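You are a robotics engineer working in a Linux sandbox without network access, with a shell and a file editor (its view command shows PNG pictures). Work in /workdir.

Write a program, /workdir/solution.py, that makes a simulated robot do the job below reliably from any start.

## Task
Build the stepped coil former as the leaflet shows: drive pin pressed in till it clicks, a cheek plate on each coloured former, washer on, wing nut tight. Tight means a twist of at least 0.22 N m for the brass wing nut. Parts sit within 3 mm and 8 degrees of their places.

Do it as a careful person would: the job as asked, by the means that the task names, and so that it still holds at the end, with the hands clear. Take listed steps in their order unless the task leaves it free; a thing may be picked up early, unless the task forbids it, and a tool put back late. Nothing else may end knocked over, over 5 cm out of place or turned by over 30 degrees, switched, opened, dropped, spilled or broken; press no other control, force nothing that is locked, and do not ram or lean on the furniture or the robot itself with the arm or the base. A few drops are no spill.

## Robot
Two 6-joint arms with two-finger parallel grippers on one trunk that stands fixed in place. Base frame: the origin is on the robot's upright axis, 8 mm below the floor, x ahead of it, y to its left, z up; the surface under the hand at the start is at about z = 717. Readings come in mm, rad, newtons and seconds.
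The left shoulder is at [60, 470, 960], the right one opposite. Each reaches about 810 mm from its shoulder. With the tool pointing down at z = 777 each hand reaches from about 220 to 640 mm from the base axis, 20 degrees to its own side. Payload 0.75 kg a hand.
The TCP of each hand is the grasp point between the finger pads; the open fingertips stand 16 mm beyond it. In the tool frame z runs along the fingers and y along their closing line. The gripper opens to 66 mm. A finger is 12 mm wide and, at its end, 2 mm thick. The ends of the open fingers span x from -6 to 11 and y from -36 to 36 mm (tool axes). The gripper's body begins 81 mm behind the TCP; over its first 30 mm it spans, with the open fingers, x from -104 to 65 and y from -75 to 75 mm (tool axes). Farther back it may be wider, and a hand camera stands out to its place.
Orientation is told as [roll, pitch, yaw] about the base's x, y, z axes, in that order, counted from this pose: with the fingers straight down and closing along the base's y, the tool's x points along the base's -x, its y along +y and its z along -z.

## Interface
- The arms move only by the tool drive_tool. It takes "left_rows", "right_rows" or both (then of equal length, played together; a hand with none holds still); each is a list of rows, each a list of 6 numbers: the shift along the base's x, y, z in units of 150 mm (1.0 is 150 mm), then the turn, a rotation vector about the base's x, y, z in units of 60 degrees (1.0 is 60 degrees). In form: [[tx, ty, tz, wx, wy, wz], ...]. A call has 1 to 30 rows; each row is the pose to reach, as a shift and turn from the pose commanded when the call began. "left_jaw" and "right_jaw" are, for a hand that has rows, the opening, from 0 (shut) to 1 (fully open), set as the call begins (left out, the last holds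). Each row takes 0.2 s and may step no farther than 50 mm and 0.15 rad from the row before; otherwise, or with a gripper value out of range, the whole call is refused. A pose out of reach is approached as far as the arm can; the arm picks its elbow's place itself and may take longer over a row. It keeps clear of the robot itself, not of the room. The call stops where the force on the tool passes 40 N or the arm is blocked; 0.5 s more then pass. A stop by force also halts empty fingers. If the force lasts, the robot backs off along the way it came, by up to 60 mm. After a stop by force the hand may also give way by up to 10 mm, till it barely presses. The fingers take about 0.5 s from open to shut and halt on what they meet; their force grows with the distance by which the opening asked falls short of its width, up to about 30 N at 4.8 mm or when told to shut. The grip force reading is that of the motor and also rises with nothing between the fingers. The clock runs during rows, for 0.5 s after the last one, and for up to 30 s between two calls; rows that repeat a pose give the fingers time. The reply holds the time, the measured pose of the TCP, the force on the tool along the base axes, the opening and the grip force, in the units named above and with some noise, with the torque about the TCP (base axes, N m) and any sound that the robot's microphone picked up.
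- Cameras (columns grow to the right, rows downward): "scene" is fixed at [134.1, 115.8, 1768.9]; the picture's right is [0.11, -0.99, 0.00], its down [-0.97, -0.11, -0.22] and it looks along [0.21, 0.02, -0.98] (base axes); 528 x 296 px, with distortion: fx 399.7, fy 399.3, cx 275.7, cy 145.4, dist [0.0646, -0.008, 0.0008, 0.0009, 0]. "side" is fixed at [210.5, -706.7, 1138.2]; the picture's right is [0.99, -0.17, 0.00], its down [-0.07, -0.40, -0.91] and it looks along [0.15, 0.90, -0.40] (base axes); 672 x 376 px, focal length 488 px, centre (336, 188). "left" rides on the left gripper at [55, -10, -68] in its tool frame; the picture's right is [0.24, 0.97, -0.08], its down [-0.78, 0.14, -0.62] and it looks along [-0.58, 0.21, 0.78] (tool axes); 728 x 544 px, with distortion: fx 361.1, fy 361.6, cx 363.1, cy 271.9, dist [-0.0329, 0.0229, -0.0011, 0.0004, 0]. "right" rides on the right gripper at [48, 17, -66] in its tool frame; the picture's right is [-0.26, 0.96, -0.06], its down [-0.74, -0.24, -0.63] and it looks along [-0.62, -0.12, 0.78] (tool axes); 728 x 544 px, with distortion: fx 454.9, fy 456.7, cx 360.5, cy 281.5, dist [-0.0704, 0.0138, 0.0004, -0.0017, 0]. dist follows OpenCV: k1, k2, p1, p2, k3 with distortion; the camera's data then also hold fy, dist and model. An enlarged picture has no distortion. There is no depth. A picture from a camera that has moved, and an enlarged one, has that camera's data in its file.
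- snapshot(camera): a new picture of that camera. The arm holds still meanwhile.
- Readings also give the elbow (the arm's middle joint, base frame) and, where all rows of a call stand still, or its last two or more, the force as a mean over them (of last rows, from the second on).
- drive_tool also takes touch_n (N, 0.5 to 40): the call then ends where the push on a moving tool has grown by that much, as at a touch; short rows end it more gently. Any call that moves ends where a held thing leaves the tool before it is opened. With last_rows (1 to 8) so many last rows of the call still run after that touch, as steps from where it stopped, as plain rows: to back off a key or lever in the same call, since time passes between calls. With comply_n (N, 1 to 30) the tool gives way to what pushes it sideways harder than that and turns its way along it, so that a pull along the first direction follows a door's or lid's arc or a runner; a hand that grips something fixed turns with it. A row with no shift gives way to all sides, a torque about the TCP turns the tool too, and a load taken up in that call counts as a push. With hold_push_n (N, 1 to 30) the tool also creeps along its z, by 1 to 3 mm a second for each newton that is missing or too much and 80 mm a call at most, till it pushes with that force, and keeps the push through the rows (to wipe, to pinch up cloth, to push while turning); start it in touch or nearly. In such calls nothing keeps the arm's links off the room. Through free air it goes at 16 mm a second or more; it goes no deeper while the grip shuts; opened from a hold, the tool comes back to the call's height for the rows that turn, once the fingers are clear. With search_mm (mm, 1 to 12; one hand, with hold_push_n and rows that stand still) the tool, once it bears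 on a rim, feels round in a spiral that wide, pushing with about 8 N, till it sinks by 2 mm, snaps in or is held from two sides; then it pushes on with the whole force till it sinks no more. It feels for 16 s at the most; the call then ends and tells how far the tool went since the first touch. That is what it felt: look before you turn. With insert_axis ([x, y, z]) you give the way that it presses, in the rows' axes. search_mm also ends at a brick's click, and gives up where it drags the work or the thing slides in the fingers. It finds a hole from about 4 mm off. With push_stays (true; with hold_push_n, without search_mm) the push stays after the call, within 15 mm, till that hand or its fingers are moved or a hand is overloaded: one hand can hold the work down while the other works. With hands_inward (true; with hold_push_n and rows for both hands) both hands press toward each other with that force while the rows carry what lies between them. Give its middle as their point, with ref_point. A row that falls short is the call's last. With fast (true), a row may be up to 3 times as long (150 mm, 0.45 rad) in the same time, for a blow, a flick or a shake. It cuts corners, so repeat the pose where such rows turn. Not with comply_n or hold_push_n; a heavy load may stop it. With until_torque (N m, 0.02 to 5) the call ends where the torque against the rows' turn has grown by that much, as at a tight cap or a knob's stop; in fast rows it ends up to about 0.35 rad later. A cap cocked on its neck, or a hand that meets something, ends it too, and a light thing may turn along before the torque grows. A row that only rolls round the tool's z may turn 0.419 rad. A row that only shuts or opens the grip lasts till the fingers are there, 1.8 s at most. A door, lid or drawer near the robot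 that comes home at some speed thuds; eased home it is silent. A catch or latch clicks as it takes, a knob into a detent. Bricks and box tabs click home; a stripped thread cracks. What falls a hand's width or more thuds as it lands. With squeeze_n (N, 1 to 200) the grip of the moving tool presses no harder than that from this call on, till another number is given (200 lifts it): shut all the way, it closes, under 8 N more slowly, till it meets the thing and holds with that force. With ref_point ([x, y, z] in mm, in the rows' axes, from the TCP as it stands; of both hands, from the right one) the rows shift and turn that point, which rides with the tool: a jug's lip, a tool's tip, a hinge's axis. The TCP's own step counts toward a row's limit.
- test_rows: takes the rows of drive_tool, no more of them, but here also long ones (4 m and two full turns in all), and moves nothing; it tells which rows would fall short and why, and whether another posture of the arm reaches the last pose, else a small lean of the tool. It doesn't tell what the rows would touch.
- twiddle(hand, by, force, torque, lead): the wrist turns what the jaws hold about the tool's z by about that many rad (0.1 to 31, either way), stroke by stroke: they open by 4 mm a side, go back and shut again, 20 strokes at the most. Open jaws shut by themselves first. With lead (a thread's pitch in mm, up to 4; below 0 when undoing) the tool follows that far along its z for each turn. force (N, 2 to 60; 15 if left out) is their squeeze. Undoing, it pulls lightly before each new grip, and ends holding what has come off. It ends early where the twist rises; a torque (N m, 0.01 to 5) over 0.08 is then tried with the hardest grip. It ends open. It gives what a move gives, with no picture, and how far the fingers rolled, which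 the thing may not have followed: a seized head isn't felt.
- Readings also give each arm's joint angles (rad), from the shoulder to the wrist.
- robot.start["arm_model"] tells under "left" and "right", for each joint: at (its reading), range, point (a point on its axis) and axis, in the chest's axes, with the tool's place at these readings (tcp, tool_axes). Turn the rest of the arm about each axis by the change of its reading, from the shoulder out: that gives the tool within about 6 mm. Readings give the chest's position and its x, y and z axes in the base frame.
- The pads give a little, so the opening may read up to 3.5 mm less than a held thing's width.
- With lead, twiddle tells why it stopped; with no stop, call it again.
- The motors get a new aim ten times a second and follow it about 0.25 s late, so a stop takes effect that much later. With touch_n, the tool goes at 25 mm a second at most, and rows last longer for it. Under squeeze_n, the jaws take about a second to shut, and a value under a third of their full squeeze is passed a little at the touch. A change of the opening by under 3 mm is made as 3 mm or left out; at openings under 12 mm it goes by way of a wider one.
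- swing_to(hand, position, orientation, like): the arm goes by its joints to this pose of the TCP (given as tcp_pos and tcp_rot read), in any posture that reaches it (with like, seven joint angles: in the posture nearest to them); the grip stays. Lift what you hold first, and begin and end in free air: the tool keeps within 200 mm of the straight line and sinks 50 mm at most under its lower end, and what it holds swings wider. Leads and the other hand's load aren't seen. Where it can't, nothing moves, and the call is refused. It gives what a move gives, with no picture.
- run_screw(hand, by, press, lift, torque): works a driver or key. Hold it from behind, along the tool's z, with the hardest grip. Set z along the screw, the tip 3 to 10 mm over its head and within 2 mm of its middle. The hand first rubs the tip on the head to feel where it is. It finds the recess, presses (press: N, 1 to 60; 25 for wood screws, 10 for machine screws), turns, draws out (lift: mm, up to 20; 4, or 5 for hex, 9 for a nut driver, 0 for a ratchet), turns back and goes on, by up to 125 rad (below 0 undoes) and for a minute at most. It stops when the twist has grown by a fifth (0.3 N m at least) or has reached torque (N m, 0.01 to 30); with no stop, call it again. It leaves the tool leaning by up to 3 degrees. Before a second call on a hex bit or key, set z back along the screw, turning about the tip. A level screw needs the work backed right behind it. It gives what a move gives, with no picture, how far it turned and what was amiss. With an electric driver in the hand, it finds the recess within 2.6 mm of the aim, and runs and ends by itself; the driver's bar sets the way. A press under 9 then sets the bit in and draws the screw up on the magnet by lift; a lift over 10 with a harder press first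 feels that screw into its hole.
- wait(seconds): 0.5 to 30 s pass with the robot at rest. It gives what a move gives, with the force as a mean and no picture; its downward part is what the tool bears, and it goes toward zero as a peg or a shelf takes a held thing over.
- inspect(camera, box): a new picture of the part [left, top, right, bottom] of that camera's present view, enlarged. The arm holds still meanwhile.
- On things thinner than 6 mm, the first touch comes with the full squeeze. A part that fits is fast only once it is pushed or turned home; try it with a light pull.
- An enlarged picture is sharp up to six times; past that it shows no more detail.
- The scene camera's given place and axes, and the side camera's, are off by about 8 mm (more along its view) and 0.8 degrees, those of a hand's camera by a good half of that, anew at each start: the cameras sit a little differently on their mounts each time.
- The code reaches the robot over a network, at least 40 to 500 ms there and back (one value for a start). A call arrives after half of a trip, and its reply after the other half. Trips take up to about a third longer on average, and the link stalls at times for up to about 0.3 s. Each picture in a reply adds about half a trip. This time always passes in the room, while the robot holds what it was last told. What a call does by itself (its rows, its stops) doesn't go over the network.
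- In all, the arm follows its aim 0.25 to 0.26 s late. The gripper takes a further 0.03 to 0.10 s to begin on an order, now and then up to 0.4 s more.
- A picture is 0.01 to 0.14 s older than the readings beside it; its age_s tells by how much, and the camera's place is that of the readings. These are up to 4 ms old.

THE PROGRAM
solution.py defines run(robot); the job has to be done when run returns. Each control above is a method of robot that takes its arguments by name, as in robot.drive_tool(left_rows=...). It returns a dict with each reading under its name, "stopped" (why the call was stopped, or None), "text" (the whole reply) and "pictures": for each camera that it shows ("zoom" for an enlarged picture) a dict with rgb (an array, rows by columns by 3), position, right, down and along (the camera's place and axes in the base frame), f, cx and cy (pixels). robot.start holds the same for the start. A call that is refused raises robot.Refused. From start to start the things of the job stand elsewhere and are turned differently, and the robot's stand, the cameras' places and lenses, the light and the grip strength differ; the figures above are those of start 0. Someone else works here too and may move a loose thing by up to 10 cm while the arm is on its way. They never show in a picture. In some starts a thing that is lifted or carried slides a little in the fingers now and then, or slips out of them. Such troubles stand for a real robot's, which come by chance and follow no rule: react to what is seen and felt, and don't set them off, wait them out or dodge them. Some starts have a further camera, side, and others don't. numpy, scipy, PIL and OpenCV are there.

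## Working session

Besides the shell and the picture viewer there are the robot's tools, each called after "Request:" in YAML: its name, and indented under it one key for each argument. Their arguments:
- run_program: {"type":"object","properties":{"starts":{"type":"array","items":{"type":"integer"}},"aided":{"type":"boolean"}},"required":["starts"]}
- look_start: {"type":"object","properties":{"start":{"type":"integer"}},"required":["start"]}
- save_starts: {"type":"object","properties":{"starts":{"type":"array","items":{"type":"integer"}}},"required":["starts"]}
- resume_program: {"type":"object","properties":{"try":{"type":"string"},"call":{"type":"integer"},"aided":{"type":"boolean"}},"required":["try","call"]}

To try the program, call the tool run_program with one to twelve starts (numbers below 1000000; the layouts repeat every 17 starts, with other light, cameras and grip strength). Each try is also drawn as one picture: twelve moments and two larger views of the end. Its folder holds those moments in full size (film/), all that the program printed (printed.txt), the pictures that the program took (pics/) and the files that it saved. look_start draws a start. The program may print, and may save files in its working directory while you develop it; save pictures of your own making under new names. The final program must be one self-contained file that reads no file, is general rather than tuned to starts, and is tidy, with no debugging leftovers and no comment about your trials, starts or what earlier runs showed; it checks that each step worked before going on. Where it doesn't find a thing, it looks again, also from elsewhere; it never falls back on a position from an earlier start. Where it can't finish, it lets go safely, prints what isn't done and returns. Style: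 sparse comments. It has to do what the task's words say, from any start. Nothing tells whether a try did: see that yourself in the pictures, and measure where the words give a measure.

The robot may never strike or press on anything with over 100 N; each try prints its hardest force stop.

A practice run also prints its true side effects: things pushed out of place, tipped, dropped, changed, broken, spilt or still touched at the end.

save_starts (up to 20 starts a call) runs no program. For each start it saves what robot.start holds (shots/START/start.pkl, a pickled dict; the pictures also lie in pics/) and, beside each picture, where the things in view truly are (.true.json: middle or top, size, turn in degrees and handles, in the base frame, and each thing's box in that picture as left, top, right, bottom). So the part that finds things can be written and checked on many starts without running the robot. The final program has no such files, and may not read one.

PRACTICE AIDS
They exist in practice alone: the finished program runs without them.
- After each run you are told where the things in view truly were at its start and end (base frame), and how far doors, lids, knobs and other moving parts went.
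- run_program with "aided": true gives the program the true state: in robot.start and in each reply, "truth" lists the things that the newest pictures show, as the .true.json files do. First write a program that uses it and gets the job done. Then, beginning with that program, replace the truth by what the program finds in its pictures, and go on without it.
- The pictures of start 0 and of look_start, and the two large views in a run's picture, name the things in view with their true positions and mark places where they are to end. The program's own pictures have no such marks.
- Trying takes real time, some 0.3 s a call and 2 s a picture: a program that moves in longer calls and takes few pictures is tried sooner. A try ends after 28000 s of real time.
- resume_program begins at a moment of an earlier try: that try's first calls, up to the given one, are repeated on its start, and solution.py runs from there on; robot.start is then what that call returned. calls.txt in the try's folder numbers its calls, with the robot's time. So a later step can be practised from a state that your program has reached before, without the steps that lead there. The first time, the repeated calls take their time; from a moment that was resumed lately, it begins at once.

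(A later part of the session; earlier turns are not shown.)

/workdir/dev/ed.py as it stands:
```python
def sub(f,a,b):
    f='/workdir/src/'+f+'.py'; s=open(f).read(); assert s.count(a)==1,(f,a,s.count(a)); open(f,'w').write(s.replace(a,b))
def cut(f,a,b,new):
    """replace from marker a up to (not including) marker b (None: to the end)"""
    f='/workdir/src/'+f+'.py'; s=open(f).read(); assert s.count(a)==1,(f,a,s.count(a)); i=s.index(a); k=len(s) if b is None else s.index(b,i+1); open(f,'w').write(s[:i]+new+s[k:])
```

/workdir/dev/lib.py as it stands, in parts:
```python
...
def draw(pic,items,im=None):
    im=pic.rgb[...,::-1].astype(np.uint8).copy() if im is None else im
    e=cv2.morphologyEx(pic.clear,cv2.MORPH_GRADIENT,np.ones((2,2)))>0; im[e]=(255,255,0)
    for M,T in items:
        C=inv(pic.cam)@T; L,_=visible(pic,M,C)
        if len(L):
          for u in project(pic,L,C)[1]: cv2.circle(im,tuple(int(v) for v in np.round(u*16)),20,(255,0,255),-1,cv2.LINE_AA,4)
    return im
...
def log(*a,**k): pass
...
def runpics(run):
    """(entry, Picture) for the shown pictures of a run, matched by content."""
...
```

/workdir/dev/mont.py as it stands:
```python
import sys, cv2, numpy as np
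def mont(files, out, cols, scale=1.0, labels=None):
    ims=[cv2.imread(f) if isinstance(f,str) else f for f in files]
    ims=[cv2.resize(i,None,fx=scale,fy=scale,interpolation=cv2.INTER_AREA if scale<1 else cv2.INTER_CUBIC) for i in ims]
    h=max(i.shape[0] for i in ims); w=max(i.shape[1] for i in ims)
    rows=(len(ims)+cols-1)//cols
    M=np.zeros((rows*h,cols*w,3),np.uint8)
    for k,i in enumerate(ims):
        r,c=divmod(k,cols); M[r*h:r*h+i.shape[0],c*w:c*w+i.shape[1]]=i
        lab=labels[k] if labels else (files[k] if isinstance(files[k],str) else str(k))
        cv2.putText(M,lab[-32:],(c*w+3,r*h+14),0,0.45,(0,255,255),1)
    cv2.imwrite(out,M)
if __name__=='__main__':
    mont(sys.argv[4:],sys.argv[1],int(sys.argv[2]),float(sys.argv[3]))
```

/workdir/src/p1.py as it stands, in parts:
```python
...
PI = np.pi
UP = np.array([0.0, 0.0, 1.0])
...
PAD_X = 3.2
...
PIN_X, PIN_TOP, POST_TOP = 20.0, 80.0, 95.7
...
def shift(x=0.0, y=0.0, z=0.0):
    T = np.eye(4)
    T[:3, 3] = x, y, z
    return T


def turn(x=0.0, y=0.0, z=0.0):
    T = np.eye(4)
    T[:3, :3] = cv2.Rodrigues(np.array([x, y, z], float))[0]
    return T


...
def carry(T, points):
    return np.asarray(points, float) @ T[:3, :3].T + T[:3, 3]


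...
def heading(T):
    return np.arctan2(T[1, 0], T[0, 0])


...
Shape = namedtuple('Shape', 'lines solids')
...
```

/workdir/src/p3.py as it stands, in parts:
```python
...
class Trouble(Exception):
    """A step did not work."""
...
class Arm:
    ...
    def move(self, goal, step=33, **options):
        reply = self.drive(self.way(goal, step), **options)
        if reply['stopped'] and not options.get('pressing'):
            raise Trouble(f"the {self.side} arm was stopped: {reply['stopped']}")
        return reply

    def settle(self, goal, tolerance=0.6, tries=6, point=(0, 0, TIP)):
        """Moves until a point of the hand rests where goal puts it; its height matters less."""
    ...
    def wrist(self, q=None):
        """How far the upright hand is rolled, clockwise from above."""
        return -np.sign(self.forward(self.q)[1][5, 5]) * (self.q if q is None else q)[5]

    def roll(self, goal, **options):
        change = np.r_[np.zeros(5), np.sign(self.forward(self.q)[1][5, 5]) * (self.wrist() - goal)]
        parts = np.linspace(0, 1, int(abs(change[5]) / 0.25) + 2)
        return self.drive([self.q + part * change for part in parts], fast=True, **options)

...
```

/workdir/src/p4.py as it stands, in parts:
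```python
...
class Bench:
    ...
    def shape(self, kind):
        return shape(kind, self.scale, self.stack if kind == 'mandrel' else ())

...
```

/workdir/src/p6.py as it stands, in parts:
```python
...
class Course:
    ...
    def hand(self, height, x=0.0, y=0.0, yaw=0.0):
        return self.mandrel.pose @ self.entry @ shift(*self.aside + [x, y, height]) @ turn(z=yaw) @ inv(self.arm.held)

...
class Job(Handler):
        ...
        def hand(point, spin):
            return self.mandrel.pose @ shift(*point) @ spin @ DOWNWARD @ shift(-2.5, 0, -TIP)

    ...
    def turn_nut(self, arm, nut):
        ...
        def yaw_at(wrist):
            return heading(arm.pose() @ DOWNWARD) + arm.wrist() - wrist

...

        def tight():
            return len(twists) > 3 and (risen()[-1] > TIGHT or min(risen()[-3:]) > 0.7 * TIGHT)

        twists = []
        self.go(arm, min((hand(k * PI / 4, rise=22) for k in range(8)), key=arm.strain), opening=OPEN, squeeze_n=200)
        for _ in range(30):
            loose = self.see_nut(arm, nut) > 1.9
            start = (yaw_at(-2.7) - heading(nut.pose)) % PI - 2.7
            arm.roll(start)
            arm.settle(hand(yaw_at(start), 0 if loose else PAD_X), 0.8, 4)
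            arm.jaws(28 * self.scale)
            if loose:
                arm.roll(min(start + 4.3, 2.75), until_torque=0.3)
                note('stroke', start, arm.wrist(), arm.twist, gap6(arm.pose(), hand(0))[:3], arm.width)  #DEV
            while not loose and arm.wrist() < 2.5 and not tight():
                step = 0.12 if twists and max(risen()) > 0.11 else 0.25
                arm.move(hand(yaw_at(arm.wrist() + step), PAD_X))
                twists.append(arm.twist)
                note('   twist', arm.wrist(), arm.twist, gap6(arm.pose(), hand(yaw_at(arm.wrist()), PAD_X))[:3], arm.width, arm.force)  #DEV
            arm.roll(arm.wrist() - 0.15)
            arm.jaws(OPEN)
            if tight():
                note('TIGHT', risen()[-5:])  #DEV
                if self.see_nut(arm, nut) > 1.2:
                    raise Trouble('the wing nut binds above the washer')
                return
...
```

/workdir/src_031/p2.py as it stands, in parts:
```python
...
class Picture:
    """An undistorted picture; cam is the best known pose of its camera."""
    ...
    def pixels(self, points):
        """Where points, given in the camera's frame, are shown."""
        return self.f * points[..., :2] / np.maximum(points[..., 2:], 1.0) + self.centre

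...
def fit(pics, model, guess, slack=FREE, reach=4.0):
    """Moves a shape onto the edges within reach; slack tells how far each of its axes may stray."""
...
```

View /workdir/v/m1.png

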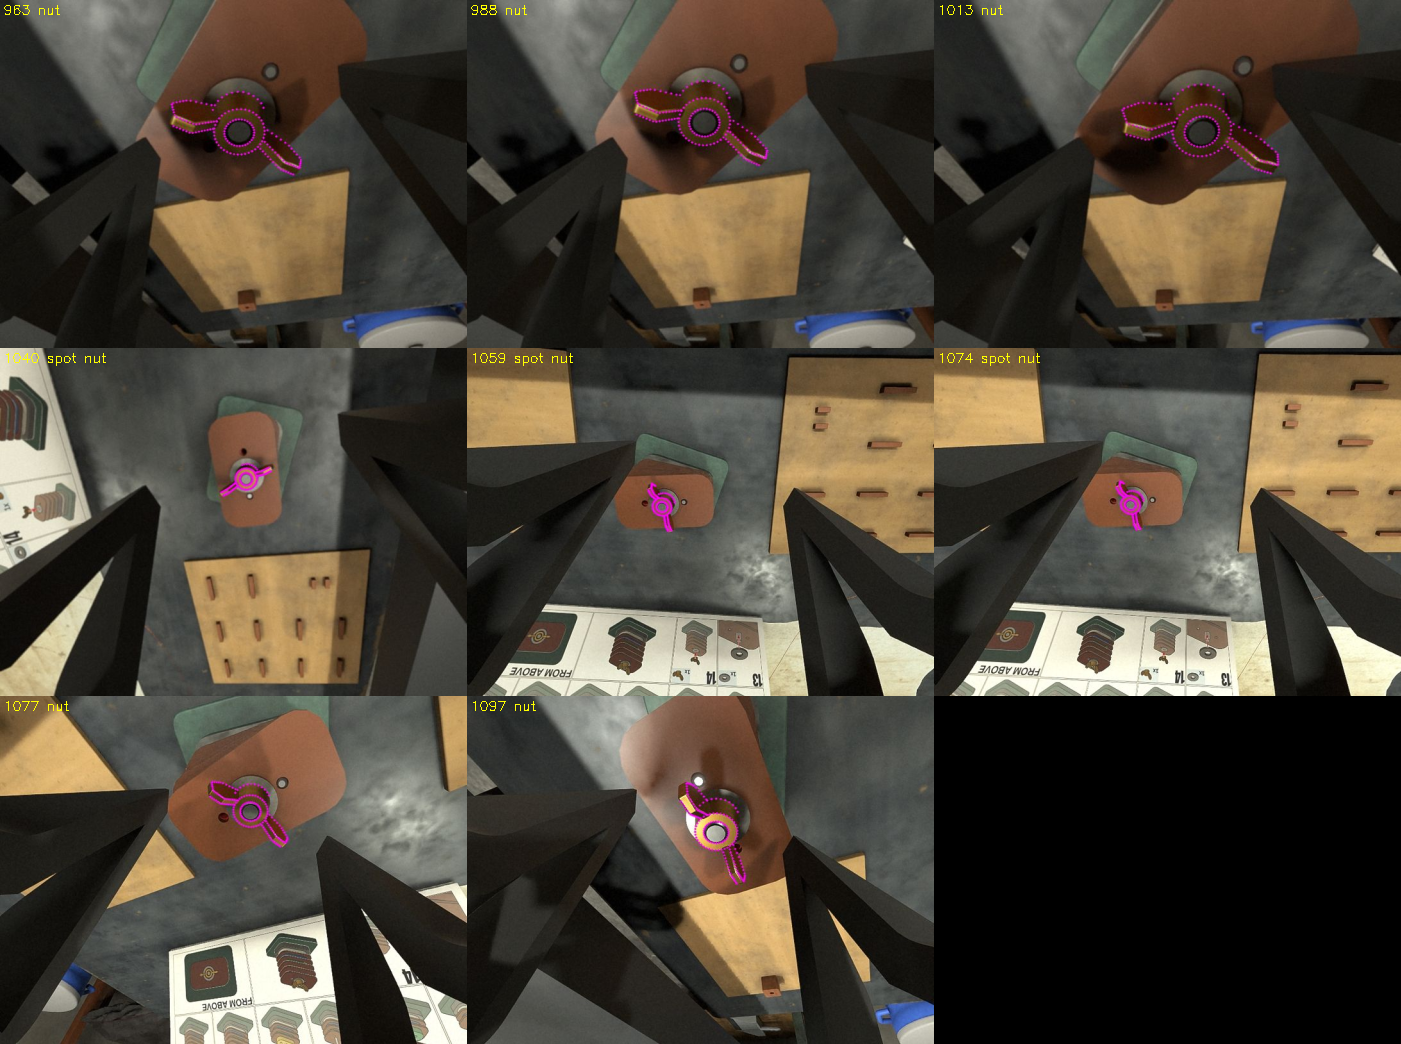

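```bash
cd /workdir/dev && sed -n 40,80p lib.py; python3 - <<'E'
from ed import *
sub('p6',"""            start = (yaw_at(-2.7) - heading(nut.pose)) % PI - 2.7
            arm.roll(start)
""","""            start = (yaw_at(-2.7) - heading(nut.pose)) % PI - 2.7
            arm.settle(hand(yaw_at(arm.wrist()), rise=2), 2.5, 3)
            arm.roll(start)
""")
sub('p6',"""                arm.move(hand(yaw_at(arm.wrist() + step), PAD_X))
""","""                if arm.move(hand(yaw_at(arm.wrist() + step), PAD_X), pressing=True)['stopped']:
                    raise Trouble('the fingers caught on the wing nut')
""")
E
cat > w11.py <<'E'
from lib import *
import pickle
D=[]
for r in sorted(glob.glob('/workdir/runs/03[1-6]_*')):
    r=os.path.basename(r)
    if not os.path.exists(f'/workdir/runs/{r}/log.pkl'): continue
    L=pickle.load(open(f'/workdir/runs/{r}/log.pkl','rb')); S=[pickle.loads(e['st']) for e in L if e['tag']=='state']
    if not S: continue
    sc=S[0]['job']['scale']; end=min([s['call'] for s in S if s['tag']=='pin']+[9999])
    P=[(e,p) for e,p in runpics(r) if e['call']<=end]
    M=None; G={}
    for e,p in P:
        if e['name'].startswith('mandrel'): M=e['poses'][0]
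        if e['name']=='pin top' or e['name'].startswith('held'):
            G.setdefault((e['call'],e['name']),dict(run=r,call=e['call'],name=e['name'],scale=sc,M=M,pose=e['poses'][0],pics=[]))['pics'].append((p.file,p.cam,cv2.imencode('.png',p.clear)[1]))
    D+=G.values(); print(r,len(G),flush=True)
pickle.dump(D,open('/workdir/dev/pins.pkl','wb'))
E
time python3 w11.py | tr '\n' ';'
```

```text
    def __init__(s,k): s.start=pickle.load(open(f'/workdir/shots/{k}/start.pkl','rb'))
    def test_rows(s,**k): return {'text':''}
def jobat(run,tag=None):
    S=[pickle.loads(e['st']) for e in pickle.load(open(f'/workdir/runs/{run}/log.pkl','rb')) if e['tag']=='state']
    st=[s for s in S if tag in(None,s['tag'])][0]; j=Job(Fake(int(run.split('start')[1])%17)); j.__dict__.update(st['job'])
    j.things=[Thing(d['kind'],d['pose'],d.get('known',True)) for d in st['things']]
    for a,d in zip(j.arms,st['arms']): a.__dict__.update(d)
    j.make_way=lambda *a:None; j.boards=[Board(*b) for b in st.get('boards',[])]
    return j
031_start0 6;031_start16 6;031_start3 6;031_start8 6;032_start2 0;032_start35 6;032_start38 0;032_start41 5;032_start5 7;032_start6 6;034_start2 2;034_start38 2;034_start43 2;034_start44 2;034_start45 2;034_start46 2;034_start47 2;034_start48 2;035_start2 5;035_start38 18;035_start43 5;035_start44 8;035_start45 5;035_start46 17;035_start47 1;035_start48 13;036_start2 12;036_start35 8;036_start47 6;036_start48 6;036_start49 6;036_start52 9;
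real	2m49.510s
user	2m28.315s
sys	0m18.858s
```

```bash
cd /workdir/dev && cat > w12.py <<'E'
from lib import *
D=pickle.load(open('pins.pkl','rb'))
def load(t):
    d=json.load(open(t[0][:-3]+'json')); d['rgb']=cv2.imread(t[0])[...,::-1]; p=Picture(d); p.cam=t[1]; p.clear=cv2.imdecode(t[2],0); return p
def crop(p,im,pt,h=70,k=2):
    u=p.pixels(carry(inv(p.cam),pt)); return cv2.resize(cv2.getRectSubPix(im,(2*h,2*h),tuple(map(float,u))),None,fx=k,fy=k,interpolation=cv2.INTER_CUBIC)
if __name__=='__main__':
  ims=[];names=[]
  for d in D:
    if d['name']!='pin top': continue
    s=d['scale']; pics=[load(t) for t in d['pics']]; length=88*s; M=d['M']; seat=np.array([PIN_X,0,PIN_TOP])*s
    old=carry(inv(M)@d['pose'],length*UP)-seat
    model=Shape(shape('pin',s).lines+np.r_[length*UP,np.zeros(7)],[])
    q0=fit(pics,model,d['pose'],(.01,)*3+(1e-4,)*3,.1).quality
    guess=M@shift(PIN_X*s,0,PIN_TOP*s+4*(old[2]>2)-length); t=time.time()
    fs=sorted((fit(pics,model,guess@turn(*tilt),(0.3,0.3,1,0.05,0.05,0.001),2) for tilt in product(np.arange(-4,5)*0.03,repeat=2) if norm(tilt)<0.13),key=lambda f:-f.quality)
    tops=[carry(inv(M)@f.pose,length*UP)-seat for f in fs]
    second=next(f.quality for f,p in zip(fs,tops) if norm((p-tops[0])[:2])>1)
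    print(d['run'],d['call'],f'{q0:.2f}',old,f'{fs[0].quality:.2f} {second:.2f}',tops[0],round(time.time()-t,1),'***'*int(norm((old-tops[0])[:2])>.7))
    if norm((old-tops[0])[:2])>.7 or fs[0].quality<.75:
        for p in pics: ims.append(crop(p,draw(p,[(Shape(model.lines[::3],[]),fs[0].pose)]),carry(fs[0].pose,length*.8*UP),55)); names.append(f"{d['run'][4:]} {d['call']}")
  mont(ims[:24],'/workdir/v/m1.png',6,1,names[:24])
E
python3 w12.py
```

```text
031_start0 90 0.90 [-1.2   0.46  4.53] 0.89 0.68 [-1.17  0.43  3.9 ] 0.7 
031_start0 111 0.83 [ 0.55  0.47 -0.44] 0.84 0.63 [ 0.57  0.48 -0.47] 0.6 
031_start0 124 0.84 [ 0.29  0.07 -0.8 ] 0.86 0.65 [ 0.3   0.09 -0.81] 0.6 
031_start16 117 0.80 [-1.77  0.66 -2.42] 0.91 0.73 [-1.77  0.69  2.86] 0.6 
031_start16 137 0.98 [-3.31 -1.17  0.23] 0.98 0.68 [-3.32 -1.16  0.32] 0.6 
031_start16 153 0.91 [ 0.07  0.52 -0.37] 0.91 0.68 [ 0.07  0.52 -0.36] 0.6 
031_start3 126 0.86 [ 0.5  -0.32  5.51] 0.88 0.68 [ 0.54 -0.39  5.23] 0.6 
031_start3 142 0.86 [0.12 0.22 0.44] 0.90 0.60 [0.03 0.31 0.27] 0.6 
031_start8 91 0.77 [-0.91  0.86  4.8 ] 0.79 0.64 [-1.62  1.35  3.79] 0.7 ***
031_start8 112 0.81 [-2.68  0.66  0.1 ] 0.81 0.59 [-2.66  0.6   0.25] 0.6 
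031_start8 132 0.86 [-0.29  0.32  0.22] 0.86 0.65 [-0.29  0.32  0.22] 0.6 
032_start35 117 0.86 [-1.25 -0.07  5.23] 0.87 0.72 [-1.27 -0.01  4.84] 0.6 
032_start35 139 0.86 [ 0.62 -0.79  0.4 ] 0.89 0.77 [ 0.82 -0.8  -0.33] 0.6 
032_start35 155 0.84 [0.34 0.14 0.18] 0.87 0.71 [0.34 0.14 0.18] 0.6 
032_start41 121 0.87 [ 0.93 -0.47  4.27] 0.88 0.66 [ 0.93 -0.47  4.24] 0.6 
032_start41 140 0.89 [-0.25 -0.34 -0.08] 0.94 0.70 [-0.32 -0.35  0.71] 0.6 
032_start5 119 0.91 [0.76 0.14 3.42] 0.91 0.65 [0.74 0.13 3.29] 0.7 
032_start5 135 0.96 [ 0.5   0.73 -0.16] 0.96 0.65 [ 0.5   0.74 -0.1 ] 0.7 
032_start5 146 0.93 [ 0.33  0.76 -0.25] 0.94 0.66 [ 0.34  0.74 -0.42] 0.7 
032_start5 157 0.91 [-0.21  0.71  0.02] 0.91 0.70 [-0.2   0.71  0.03] 0.7 
032_start6 84 0.96 [ 2.67 -0.23  4.06] 0.97 0.87 [ 2.63 -0.22  4.24] 0.6 
032_start6 101 0.96 [-0.91 -1.41  0.29] 0.96 0.76 [-0.94 -1.41  0.31] 0.6 
032_start6 122 0.88 [0.53 0.15 0.08] 0.89 0.79 [0.54 0.22 0.25] 0.6 
035_start38 204 0.74 [0.68 1.38 1.13] 0.74 0.71 [0.68 1.39 1.  ] 0.7 
035_start38 223 0.88 [-1.11 -3.14 -0.09] 0.88 0.64 [-1.11 -3.13 -0.09] 0.6 
035_start38 239 0.83 [-0.25 -0.84  0.32] 0.85 0.64 [-0.27 -0.85  0.39] 0.6 
035_start38 254 0.84 [0.08 0.32 0.37] 0.86 0.64 [0.05 0.32 0.23] 0.7 
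035_start43 84 0.92 [-1.38  1.3   4.9 ] 0.93 0.62 [-1.37  1.31  4.88] 0.6 
035_start43 102 0.89 [ 0.2  -0.43  0.24] 0.90 0.62 [ 0.23 -0.43  0.12] 0.7 
035_start44 85 0.85 [ 0.57 -0.59  5.05] 0.88 0.64 [ 0.61 -0.58  5.22] 0.6 
035_start44 101 0.93 [0.82 0.04 0.48] 0.94 0.64 [0.83 0.04 0.36] 0.7 
035_start44 117 0.91 [-1.38  0.23  0.06] 0.91 0.67 [-1.38  0.23  0.06] 0.6 
035_start44 130 0.92 [1.3  0.01 0.54] 0.92 0.65 [1.3  0.01 0.54] 0.7 
035_start44 145 0.91 [-0.26  0.19 -0.02] 0.91 0.69 [-0.27  0.19 -0.02] 0.6 
035_start45 89 0.93 [ 0.75 -0.93  4.58] 0.93 0.81 [ 0.72 -0.93  4.52] 0.6 
035_start45 110 0.93 [ 0.06 -0.59 -0.17] 0.93 0.81 [ 0.06 -0.59 -0.17] 0.6 
035_start46 201 0.92 [ 0.14 -0.15  4.83] 0.97 0.64 [ 0.09 -0.18  3.96] 0.6 
035_start46 218 0.90 [1.05 0.33 0.34] 0.92 0.59 [1.06 0.34 0.36] 0.6 
035_start46 235 0.93 [-0.57 -0.18 -0.32] 0.94 0.66 [-0.57 -0.19 -0.34] 0.6 
035_start48 146 0.96 [ 0.37 -0.7   4.65] 0.96 0.82 [ 0.37 -0.69  4.68] 0.6 
035_start48 167 0.90 [-2.25  3.22 -0.64] 0.90 0.62 [-2.26  3.22 -0.66] 0.6 
035_start48 186 0.91 [-1.73 -0.73 -0.68] 0.91 0.66 [-1.63 -0.69 -0.12] 0.6 
035_start48 205 0.90 [ 0.3  -0.61 -0.3 ] 0.92 0.64 [ 0.3  -0.61 -0.31] 0.6 
036_start2 162 0.68 [ 3.66 -0.11  2.89] 0.91 0.66 [2.33 1.79 4.67] 0.6 ***
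036_start2 225 0.53 [ 0.77 -0.31 -3.79] 0.60 0.60 [ 7.19 -1.71 -1.25] 0.6 ***
036_start35 132 0.79 [-0.62 -0.38  4.03] 0.81 0.75 [-0.61 -0.41  4.17] 0.6 
036_start35 152 0.89 [ 0.23 -2.19 -0.31] 0.93 0.72 [ 0.07 -2.03 -0.01] 0.7 
036_start35 171 0.69 [ 1.75 -2.63  0.03] 0.69 0.69 [ 0.26 -0.57  1.22] 0.6 ***
036_start35 191 0.87 [-1.53  0.34  0.01] 0.88 0.74 [-1.49  0.54  0.03] 0.6 
036_start35 211 0.88 [ 0.3   0.35 -0.61] 0.89 0.80 [ 0.29  0.36 -0.6 ] 0.7 
036_start47 118 0.86 [-0.43  0.54  3.78] 0.87 0.61 [-0.42  0.58  4.02] 0.7 
036_start47 133 0.92 [ 1.39  0.74 -0.38] 0.92 0.63 [ 1.38  0.74 -0.42] 0.6 
036_start47 148 0.87 [ 0.38 -0.07 -0.04] 0.87 0.65 [ 0.38 -0.07 -0.04] 0.6 
036_start48 120 0.88 [ 0.11 -0.07  4.94] 0.88 0.68 [ 0.07 -0.02  4.21] 0.6 
036_start48 141 0.93 [-0.49  2.97 -0.2 ] 0.95 0.62 [-0.42  3.05 -0.51] 0.6 
036_start48 158 0.93 [-0.19 -0.35  0.22] 0.94 0.66 [-0.2  -0.41  0.46] 0.6 
036_start49 105 0.73 [-0.49 -0.02  2.98] 0.72 0.62 [-0.48 -0.05  3.15] 0.7 
036_start49 124 0.68 [0.08 0.17 0.73] 0.74 0.69 [-0.97  0.82 -0.5 ] 0.7 ***
036_start52 272 0.95 [-0.13 -0.35  3.96] 0.96 0.65 [-0.15 -0.34  3.8 ] 0.7 
036_start52 294 0.92 [-1.23 -1.13 -0.28] 0.93 0.57 [-1.23 -1.12 -0.3 ] 0.7 
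036_start52 317 0.93 [-0.88 -0.23 -0.56] 0.94 0.56 [-0.88 -0.23 -0.56] 0.6 
036_start52 337 0.94 [ 1.06  0.24 -1.1 ] 0.94 0.65 [ 1.06  0.23 -1.06] 0.6 
036_start52 359 0.89 [-1.24 -0.59  0.03] 0.89 0.57 [-1.25 -0.6   0.09] 0.7 
036_start52 382 0.90 [-0.82 -0.04 -0.42] 0.92 0.59 [-0.83 -0.01 -0.25] 0.7 
```

View /workdir/v/m1.png

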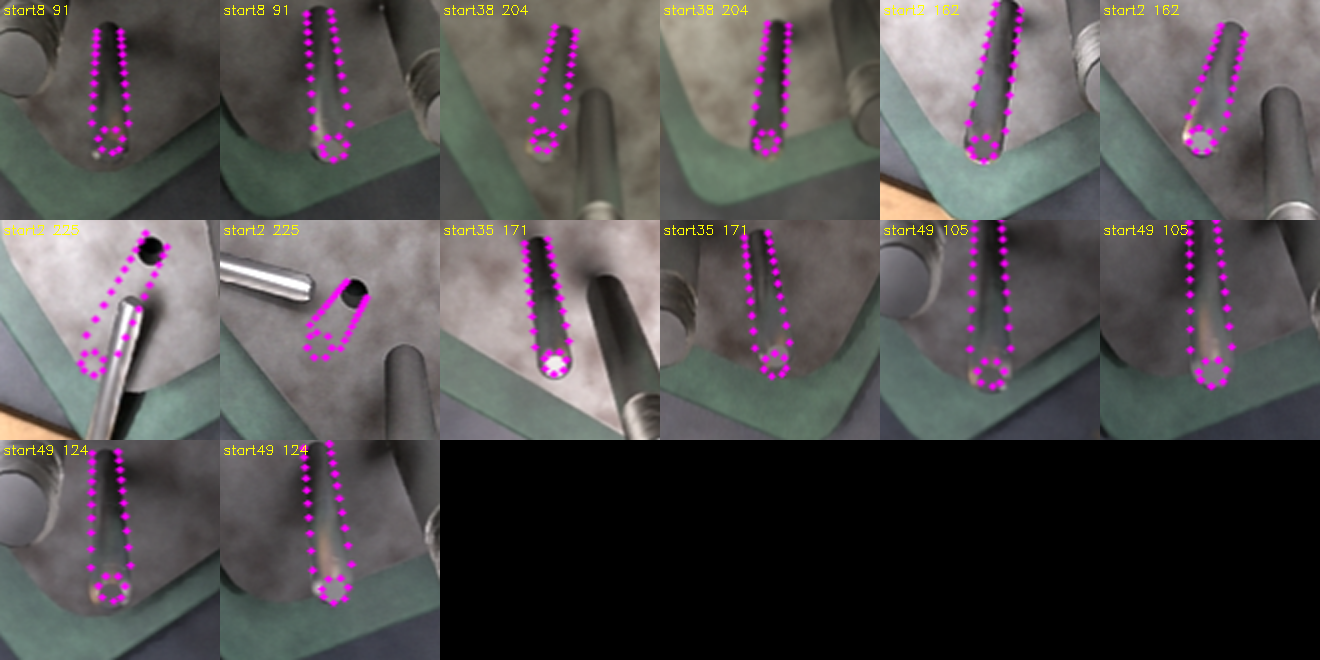

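```bash
cd /workdir/dev && cat > w13.py <<'E'
from w12 import *
ims=[];names=[];n=0
for d in D:
    if d['name']=='pin top': continue
    s=d['scale']; pics=[load(t) for t in d['pics']]; model=shape('pin',s); T=d['pose']; slack=(1.5, 0.5, 0.05, 0.02, 0.05, 0.01); t=time.time()
    fs=sorted((fit(pics,model,T@shift(x,0,-7)@turn(b,a)@shift(z=7),slack,2) for x,a,b in product((0,2,-2),np.radians(np.arange(-8,9,2)),(0,-.025,.025))),key=lambda f:-f.quality)
    tips=[carry(inv(T)@f.pose,[0,0,-94*s])[:2] for f in fs]; n+=1
    second=next((f.quality for f,p in zip(fs,tips) if norm(p-tips[0])>1.2),0)
    if norm(tips[0])>.7 or fs[0].quality<.8:
        print(d['run'],d['call'],len(pics),d['name'],f'{fs[0].quality:.2f} {second:.2f}',tips[0],round(time.time()-t,1))
        if len(pics)>1:
            for p in pics: ims.append(crop(p,draw(p,[(Shape(model.lines[::2],[]),fs[0].pose)]),carry(fs[0].pose,-78*s*UP),58)); names.append(f"{d['run'][1:3]}/{d['run'][9:]} {d['call']}")
print(n,len(ims)); mont(ims[-24:],'/workdir/v/m1.png',6,1,names[-24:])
E
python3 w13.py
```

```text
031_start0 65 1 held 0.91 0.96 0.96 [1.02 0.15] 0.5
031_start16 96 1 held 0.84 0.88 0.88 [-0.83  0.19] 0.5
031_start16 99 1 held 0.98 1.00 1.00 [ 1.04 -0.22] 0.5
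031_start3 90 1 held 0.96 1.00 0.98 [ 1.73 -0.3 ] 0.5
031_start3 95 1 held 1.00 1.00 1.00 [ 0.89 -0.16] 0.5
031_start3 100 2 held 0.75 0.75 0.63 [-0.01  0.01] 0.9
031_start3 106 2 held 0.70 0.72 0.61 [0.   0.06] 0.9
031_start8 63 1 held 0.83 0.90 0.90 [3.93 0.73] 0.5
032_start35 87 1 held 0.92 0.98 0.98 [-0.93  0.07] 0.5
032_start41 92 1 held 0.98 1.00 0.98 [ 8.82 -2.73] 0.6
032_start41 96 1 held 0.93 0.96 0.95 [ 0.77 -0.3 ] 0.5
032_start41 101 2 held 0.70 0.71 0.64 [-0.   -0.02] 0.9
032_start6 60 1 held 0.93 0.96 0.93 [-0.96  0.29] 0.5
032_start6 64 1 held 0.91 0.98 0.96 [ 2.2  -0.74] 0.5
034_start2 57 1 held 0.88 0.91 0.90 [ 4.34 -0.83] 0.5
034_start2 63 1 held 0.94 0.97 0.97 [ 6.44 -1.62] 0.5
034_start38 61 1 held 0.94 0.97 0.97 [ 4.74 -0.94] 0.5
034_start38 68 1 held 0.94 1.00 0.97 [ 4.91 -0.81] 0.6
034_start43 61 1 held 0.98 1.00 1.00 [-1.92 -0.44] 0.6
034_start43 66 1 held 0.93 1.00 1.00 [4.1  1.07] 0.5
034_start44 59 1 held 0.78 0.86 0.84 [6.4  1.84] 0.5
034_start44 64 1 held 0.96 1.00 0.98 [4.21 1.16] 0.6
034_start45 59 1 held 0.92 0.96 0.93 [ 1.64 -0.26] 0.5
034_start45 66 1 held 0.82 0.87 0.85 [ 4.16 -0.72] 0.5
034_start46 83 1 held 0.71 0.80 0.71 [ 1.88 -1.97] 0.3
034_start46 88 1 held 0.95 0.98 0.97 [ 1.36 -0.57] 0.5
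034_start47 62 1 held 0.97 0.97 0.97 [-2.46  1.16] 0.5
034_start48 64 1 held 0.96 1.00 1.00 [8.58 3.71] 0.5
035_start2 57 1 held 0.91 0.94 0.94 [ 3.45 -0.71] 0.5
035_start2 62 1 held 0.97 0.97 0.97 [ 3.19 -0.71] 0.5
035_start38 61 1 held 0.97 1.00 1.00 [ 5.89 -1.25] 0.5
035_start38 66 1 held 0.85 0.86 0.85 [ 3.14 -0.72] 0.5
035_start38 166 1 held 0.95 0.98 0.98 [ 3.48 -0.58] 0.5
035_start38 171 1 held 0.86 0.92 0.90 [ 2.56 -0.52] 0.5
035_start38 176 2 held 0.74 0.91 0.76 [-1.46 -0.63] 0.9
035_start43 59 1 held 0.98 1.00 0.98 [4.46 1.03] 0.5
035_start43 64 1 held 0.90 0.95 0.95 [-1.29 -0.29] 0.5
035_start44 61 1 held 0.69 0.77 0.76 [7.29 2.09] 0.5
035_start44 65 1 held 0.90 0.92 0.92 [1.89 0.48] 0.5
035_start45 58 1 held 0.90 0.96 0.93 [13.06 -2.72] 0.5
035_start45 63 1 held 0.92 0.96 0.94 [-1.22  0.19] 0.5
035_start46 86 1 held 0.63 1.00 0.72 [14.31 -5.3 ] 0.5
035_start46 90 1 held 1.00 1.00 1.00 [ 1.35 -0.5 ] 0.5
035_start46 104 2 held 0.92 0.94 0.94 [ 1.41 -0.58] 0.9
035_start46 113 2 held 0.98 1.00 0.99 [ 1.77 -0.62] 0.9
035_start46 122 2 held 0.94 0.99 0.97 [-1.74  0.61] 0.9
035_start46 135 2 held 0.97 0.98 0.98 [ 1.02 -0.33] 0.9
035_start46 144 2 held 0.96 0.97 0.97 [ 1.16 -0.39] 0.9
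035_start46 152 2 held 0.96 0.98 0.97 [-1.31  0.39] 0.9
035_start46 167 1 held 1.00 1.00 1.00 [ 3.21 -0.64] 0.5
035_start46 171 1 held 0.81 0.93 0.89 [12.02 -3.31] 0.5
035_start48 63 1 held 0.92 1.00 1.00 [-3.56 -1.65] 0.5
035_start48 68 1 held 0.96 1.00 1.00 [-3.69 -1.85] 0.5
035_start48 73 2 held 0.89 0.92 0.92 [1.59 0.82] 0.9
035_start48 82 2 held 0.92 0.95 0.91 [3.6 1.8] 0.9
035_start48 91 2 held 0.90 0.93 0.92 [-1.44 -0.73] 0.9
035_start48 99 2 held 0.92 0.96 0.96 [0.99 0.5 ] 0.9
035_start48 126 2 held 0.92 0.95 0.92 [-0.77 -0.34] 0.9
036_start2 91 1 held 0.89 0.96 0.96 [ 1.62 -0.46] 0.5
036_start2 96 1 held 0.89 0.93 0.91 [ 1.48 -0.5 ] 0.5
036_start2 101 2 held 0.75 0.87 0.77 [2.31 1.6 ] 0.9
036_start2 111 2 held 0.74 0.85 0.77 [3.26 2.14] 0.9
036_start2 205 1 held 0.75 0.85 0.79 [6.16 1.83] 0.5
036_start35 110 1 held 0.98 1.00 1.00 [ 0.87 -0.06] 0.5
036_start47 88 1 held 0.89 0.93 0.90 [-1.31  0.25] 0.5
036_start47 93 1 held 0.98 0.98 0.98 [ 3.12 -0.27] 0.5
036_start48 88 1 held 0.94 0.96 0.96 [ 1.07 -0.13] 0.5
036_start48 94 1 held 0.96 1.00 0.98 [ 2.02 -0.31] 0.5
036_start49 66 1 held 0.91 0.91 0.91 [1.04 0.14] 0.5
036_start49 71 1 held 0.86 0.92 0.90 [1.37 0.22] 0.5
036_start49 76 2 held 0.79 0.84 0.82 [-1.05  0.08] 0.9
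036_start49 87 2 held 0.87 0.92 0.90 [-1.9  -0.03] 0.9
036_start52 238 1 held 0.91 1.00 0.98 [ 9.67 -4.11] 0.5
036_start52 243 1 held 0.83 0.93 0.90 [ 2.47 -0.82] 0.5
119 38
```

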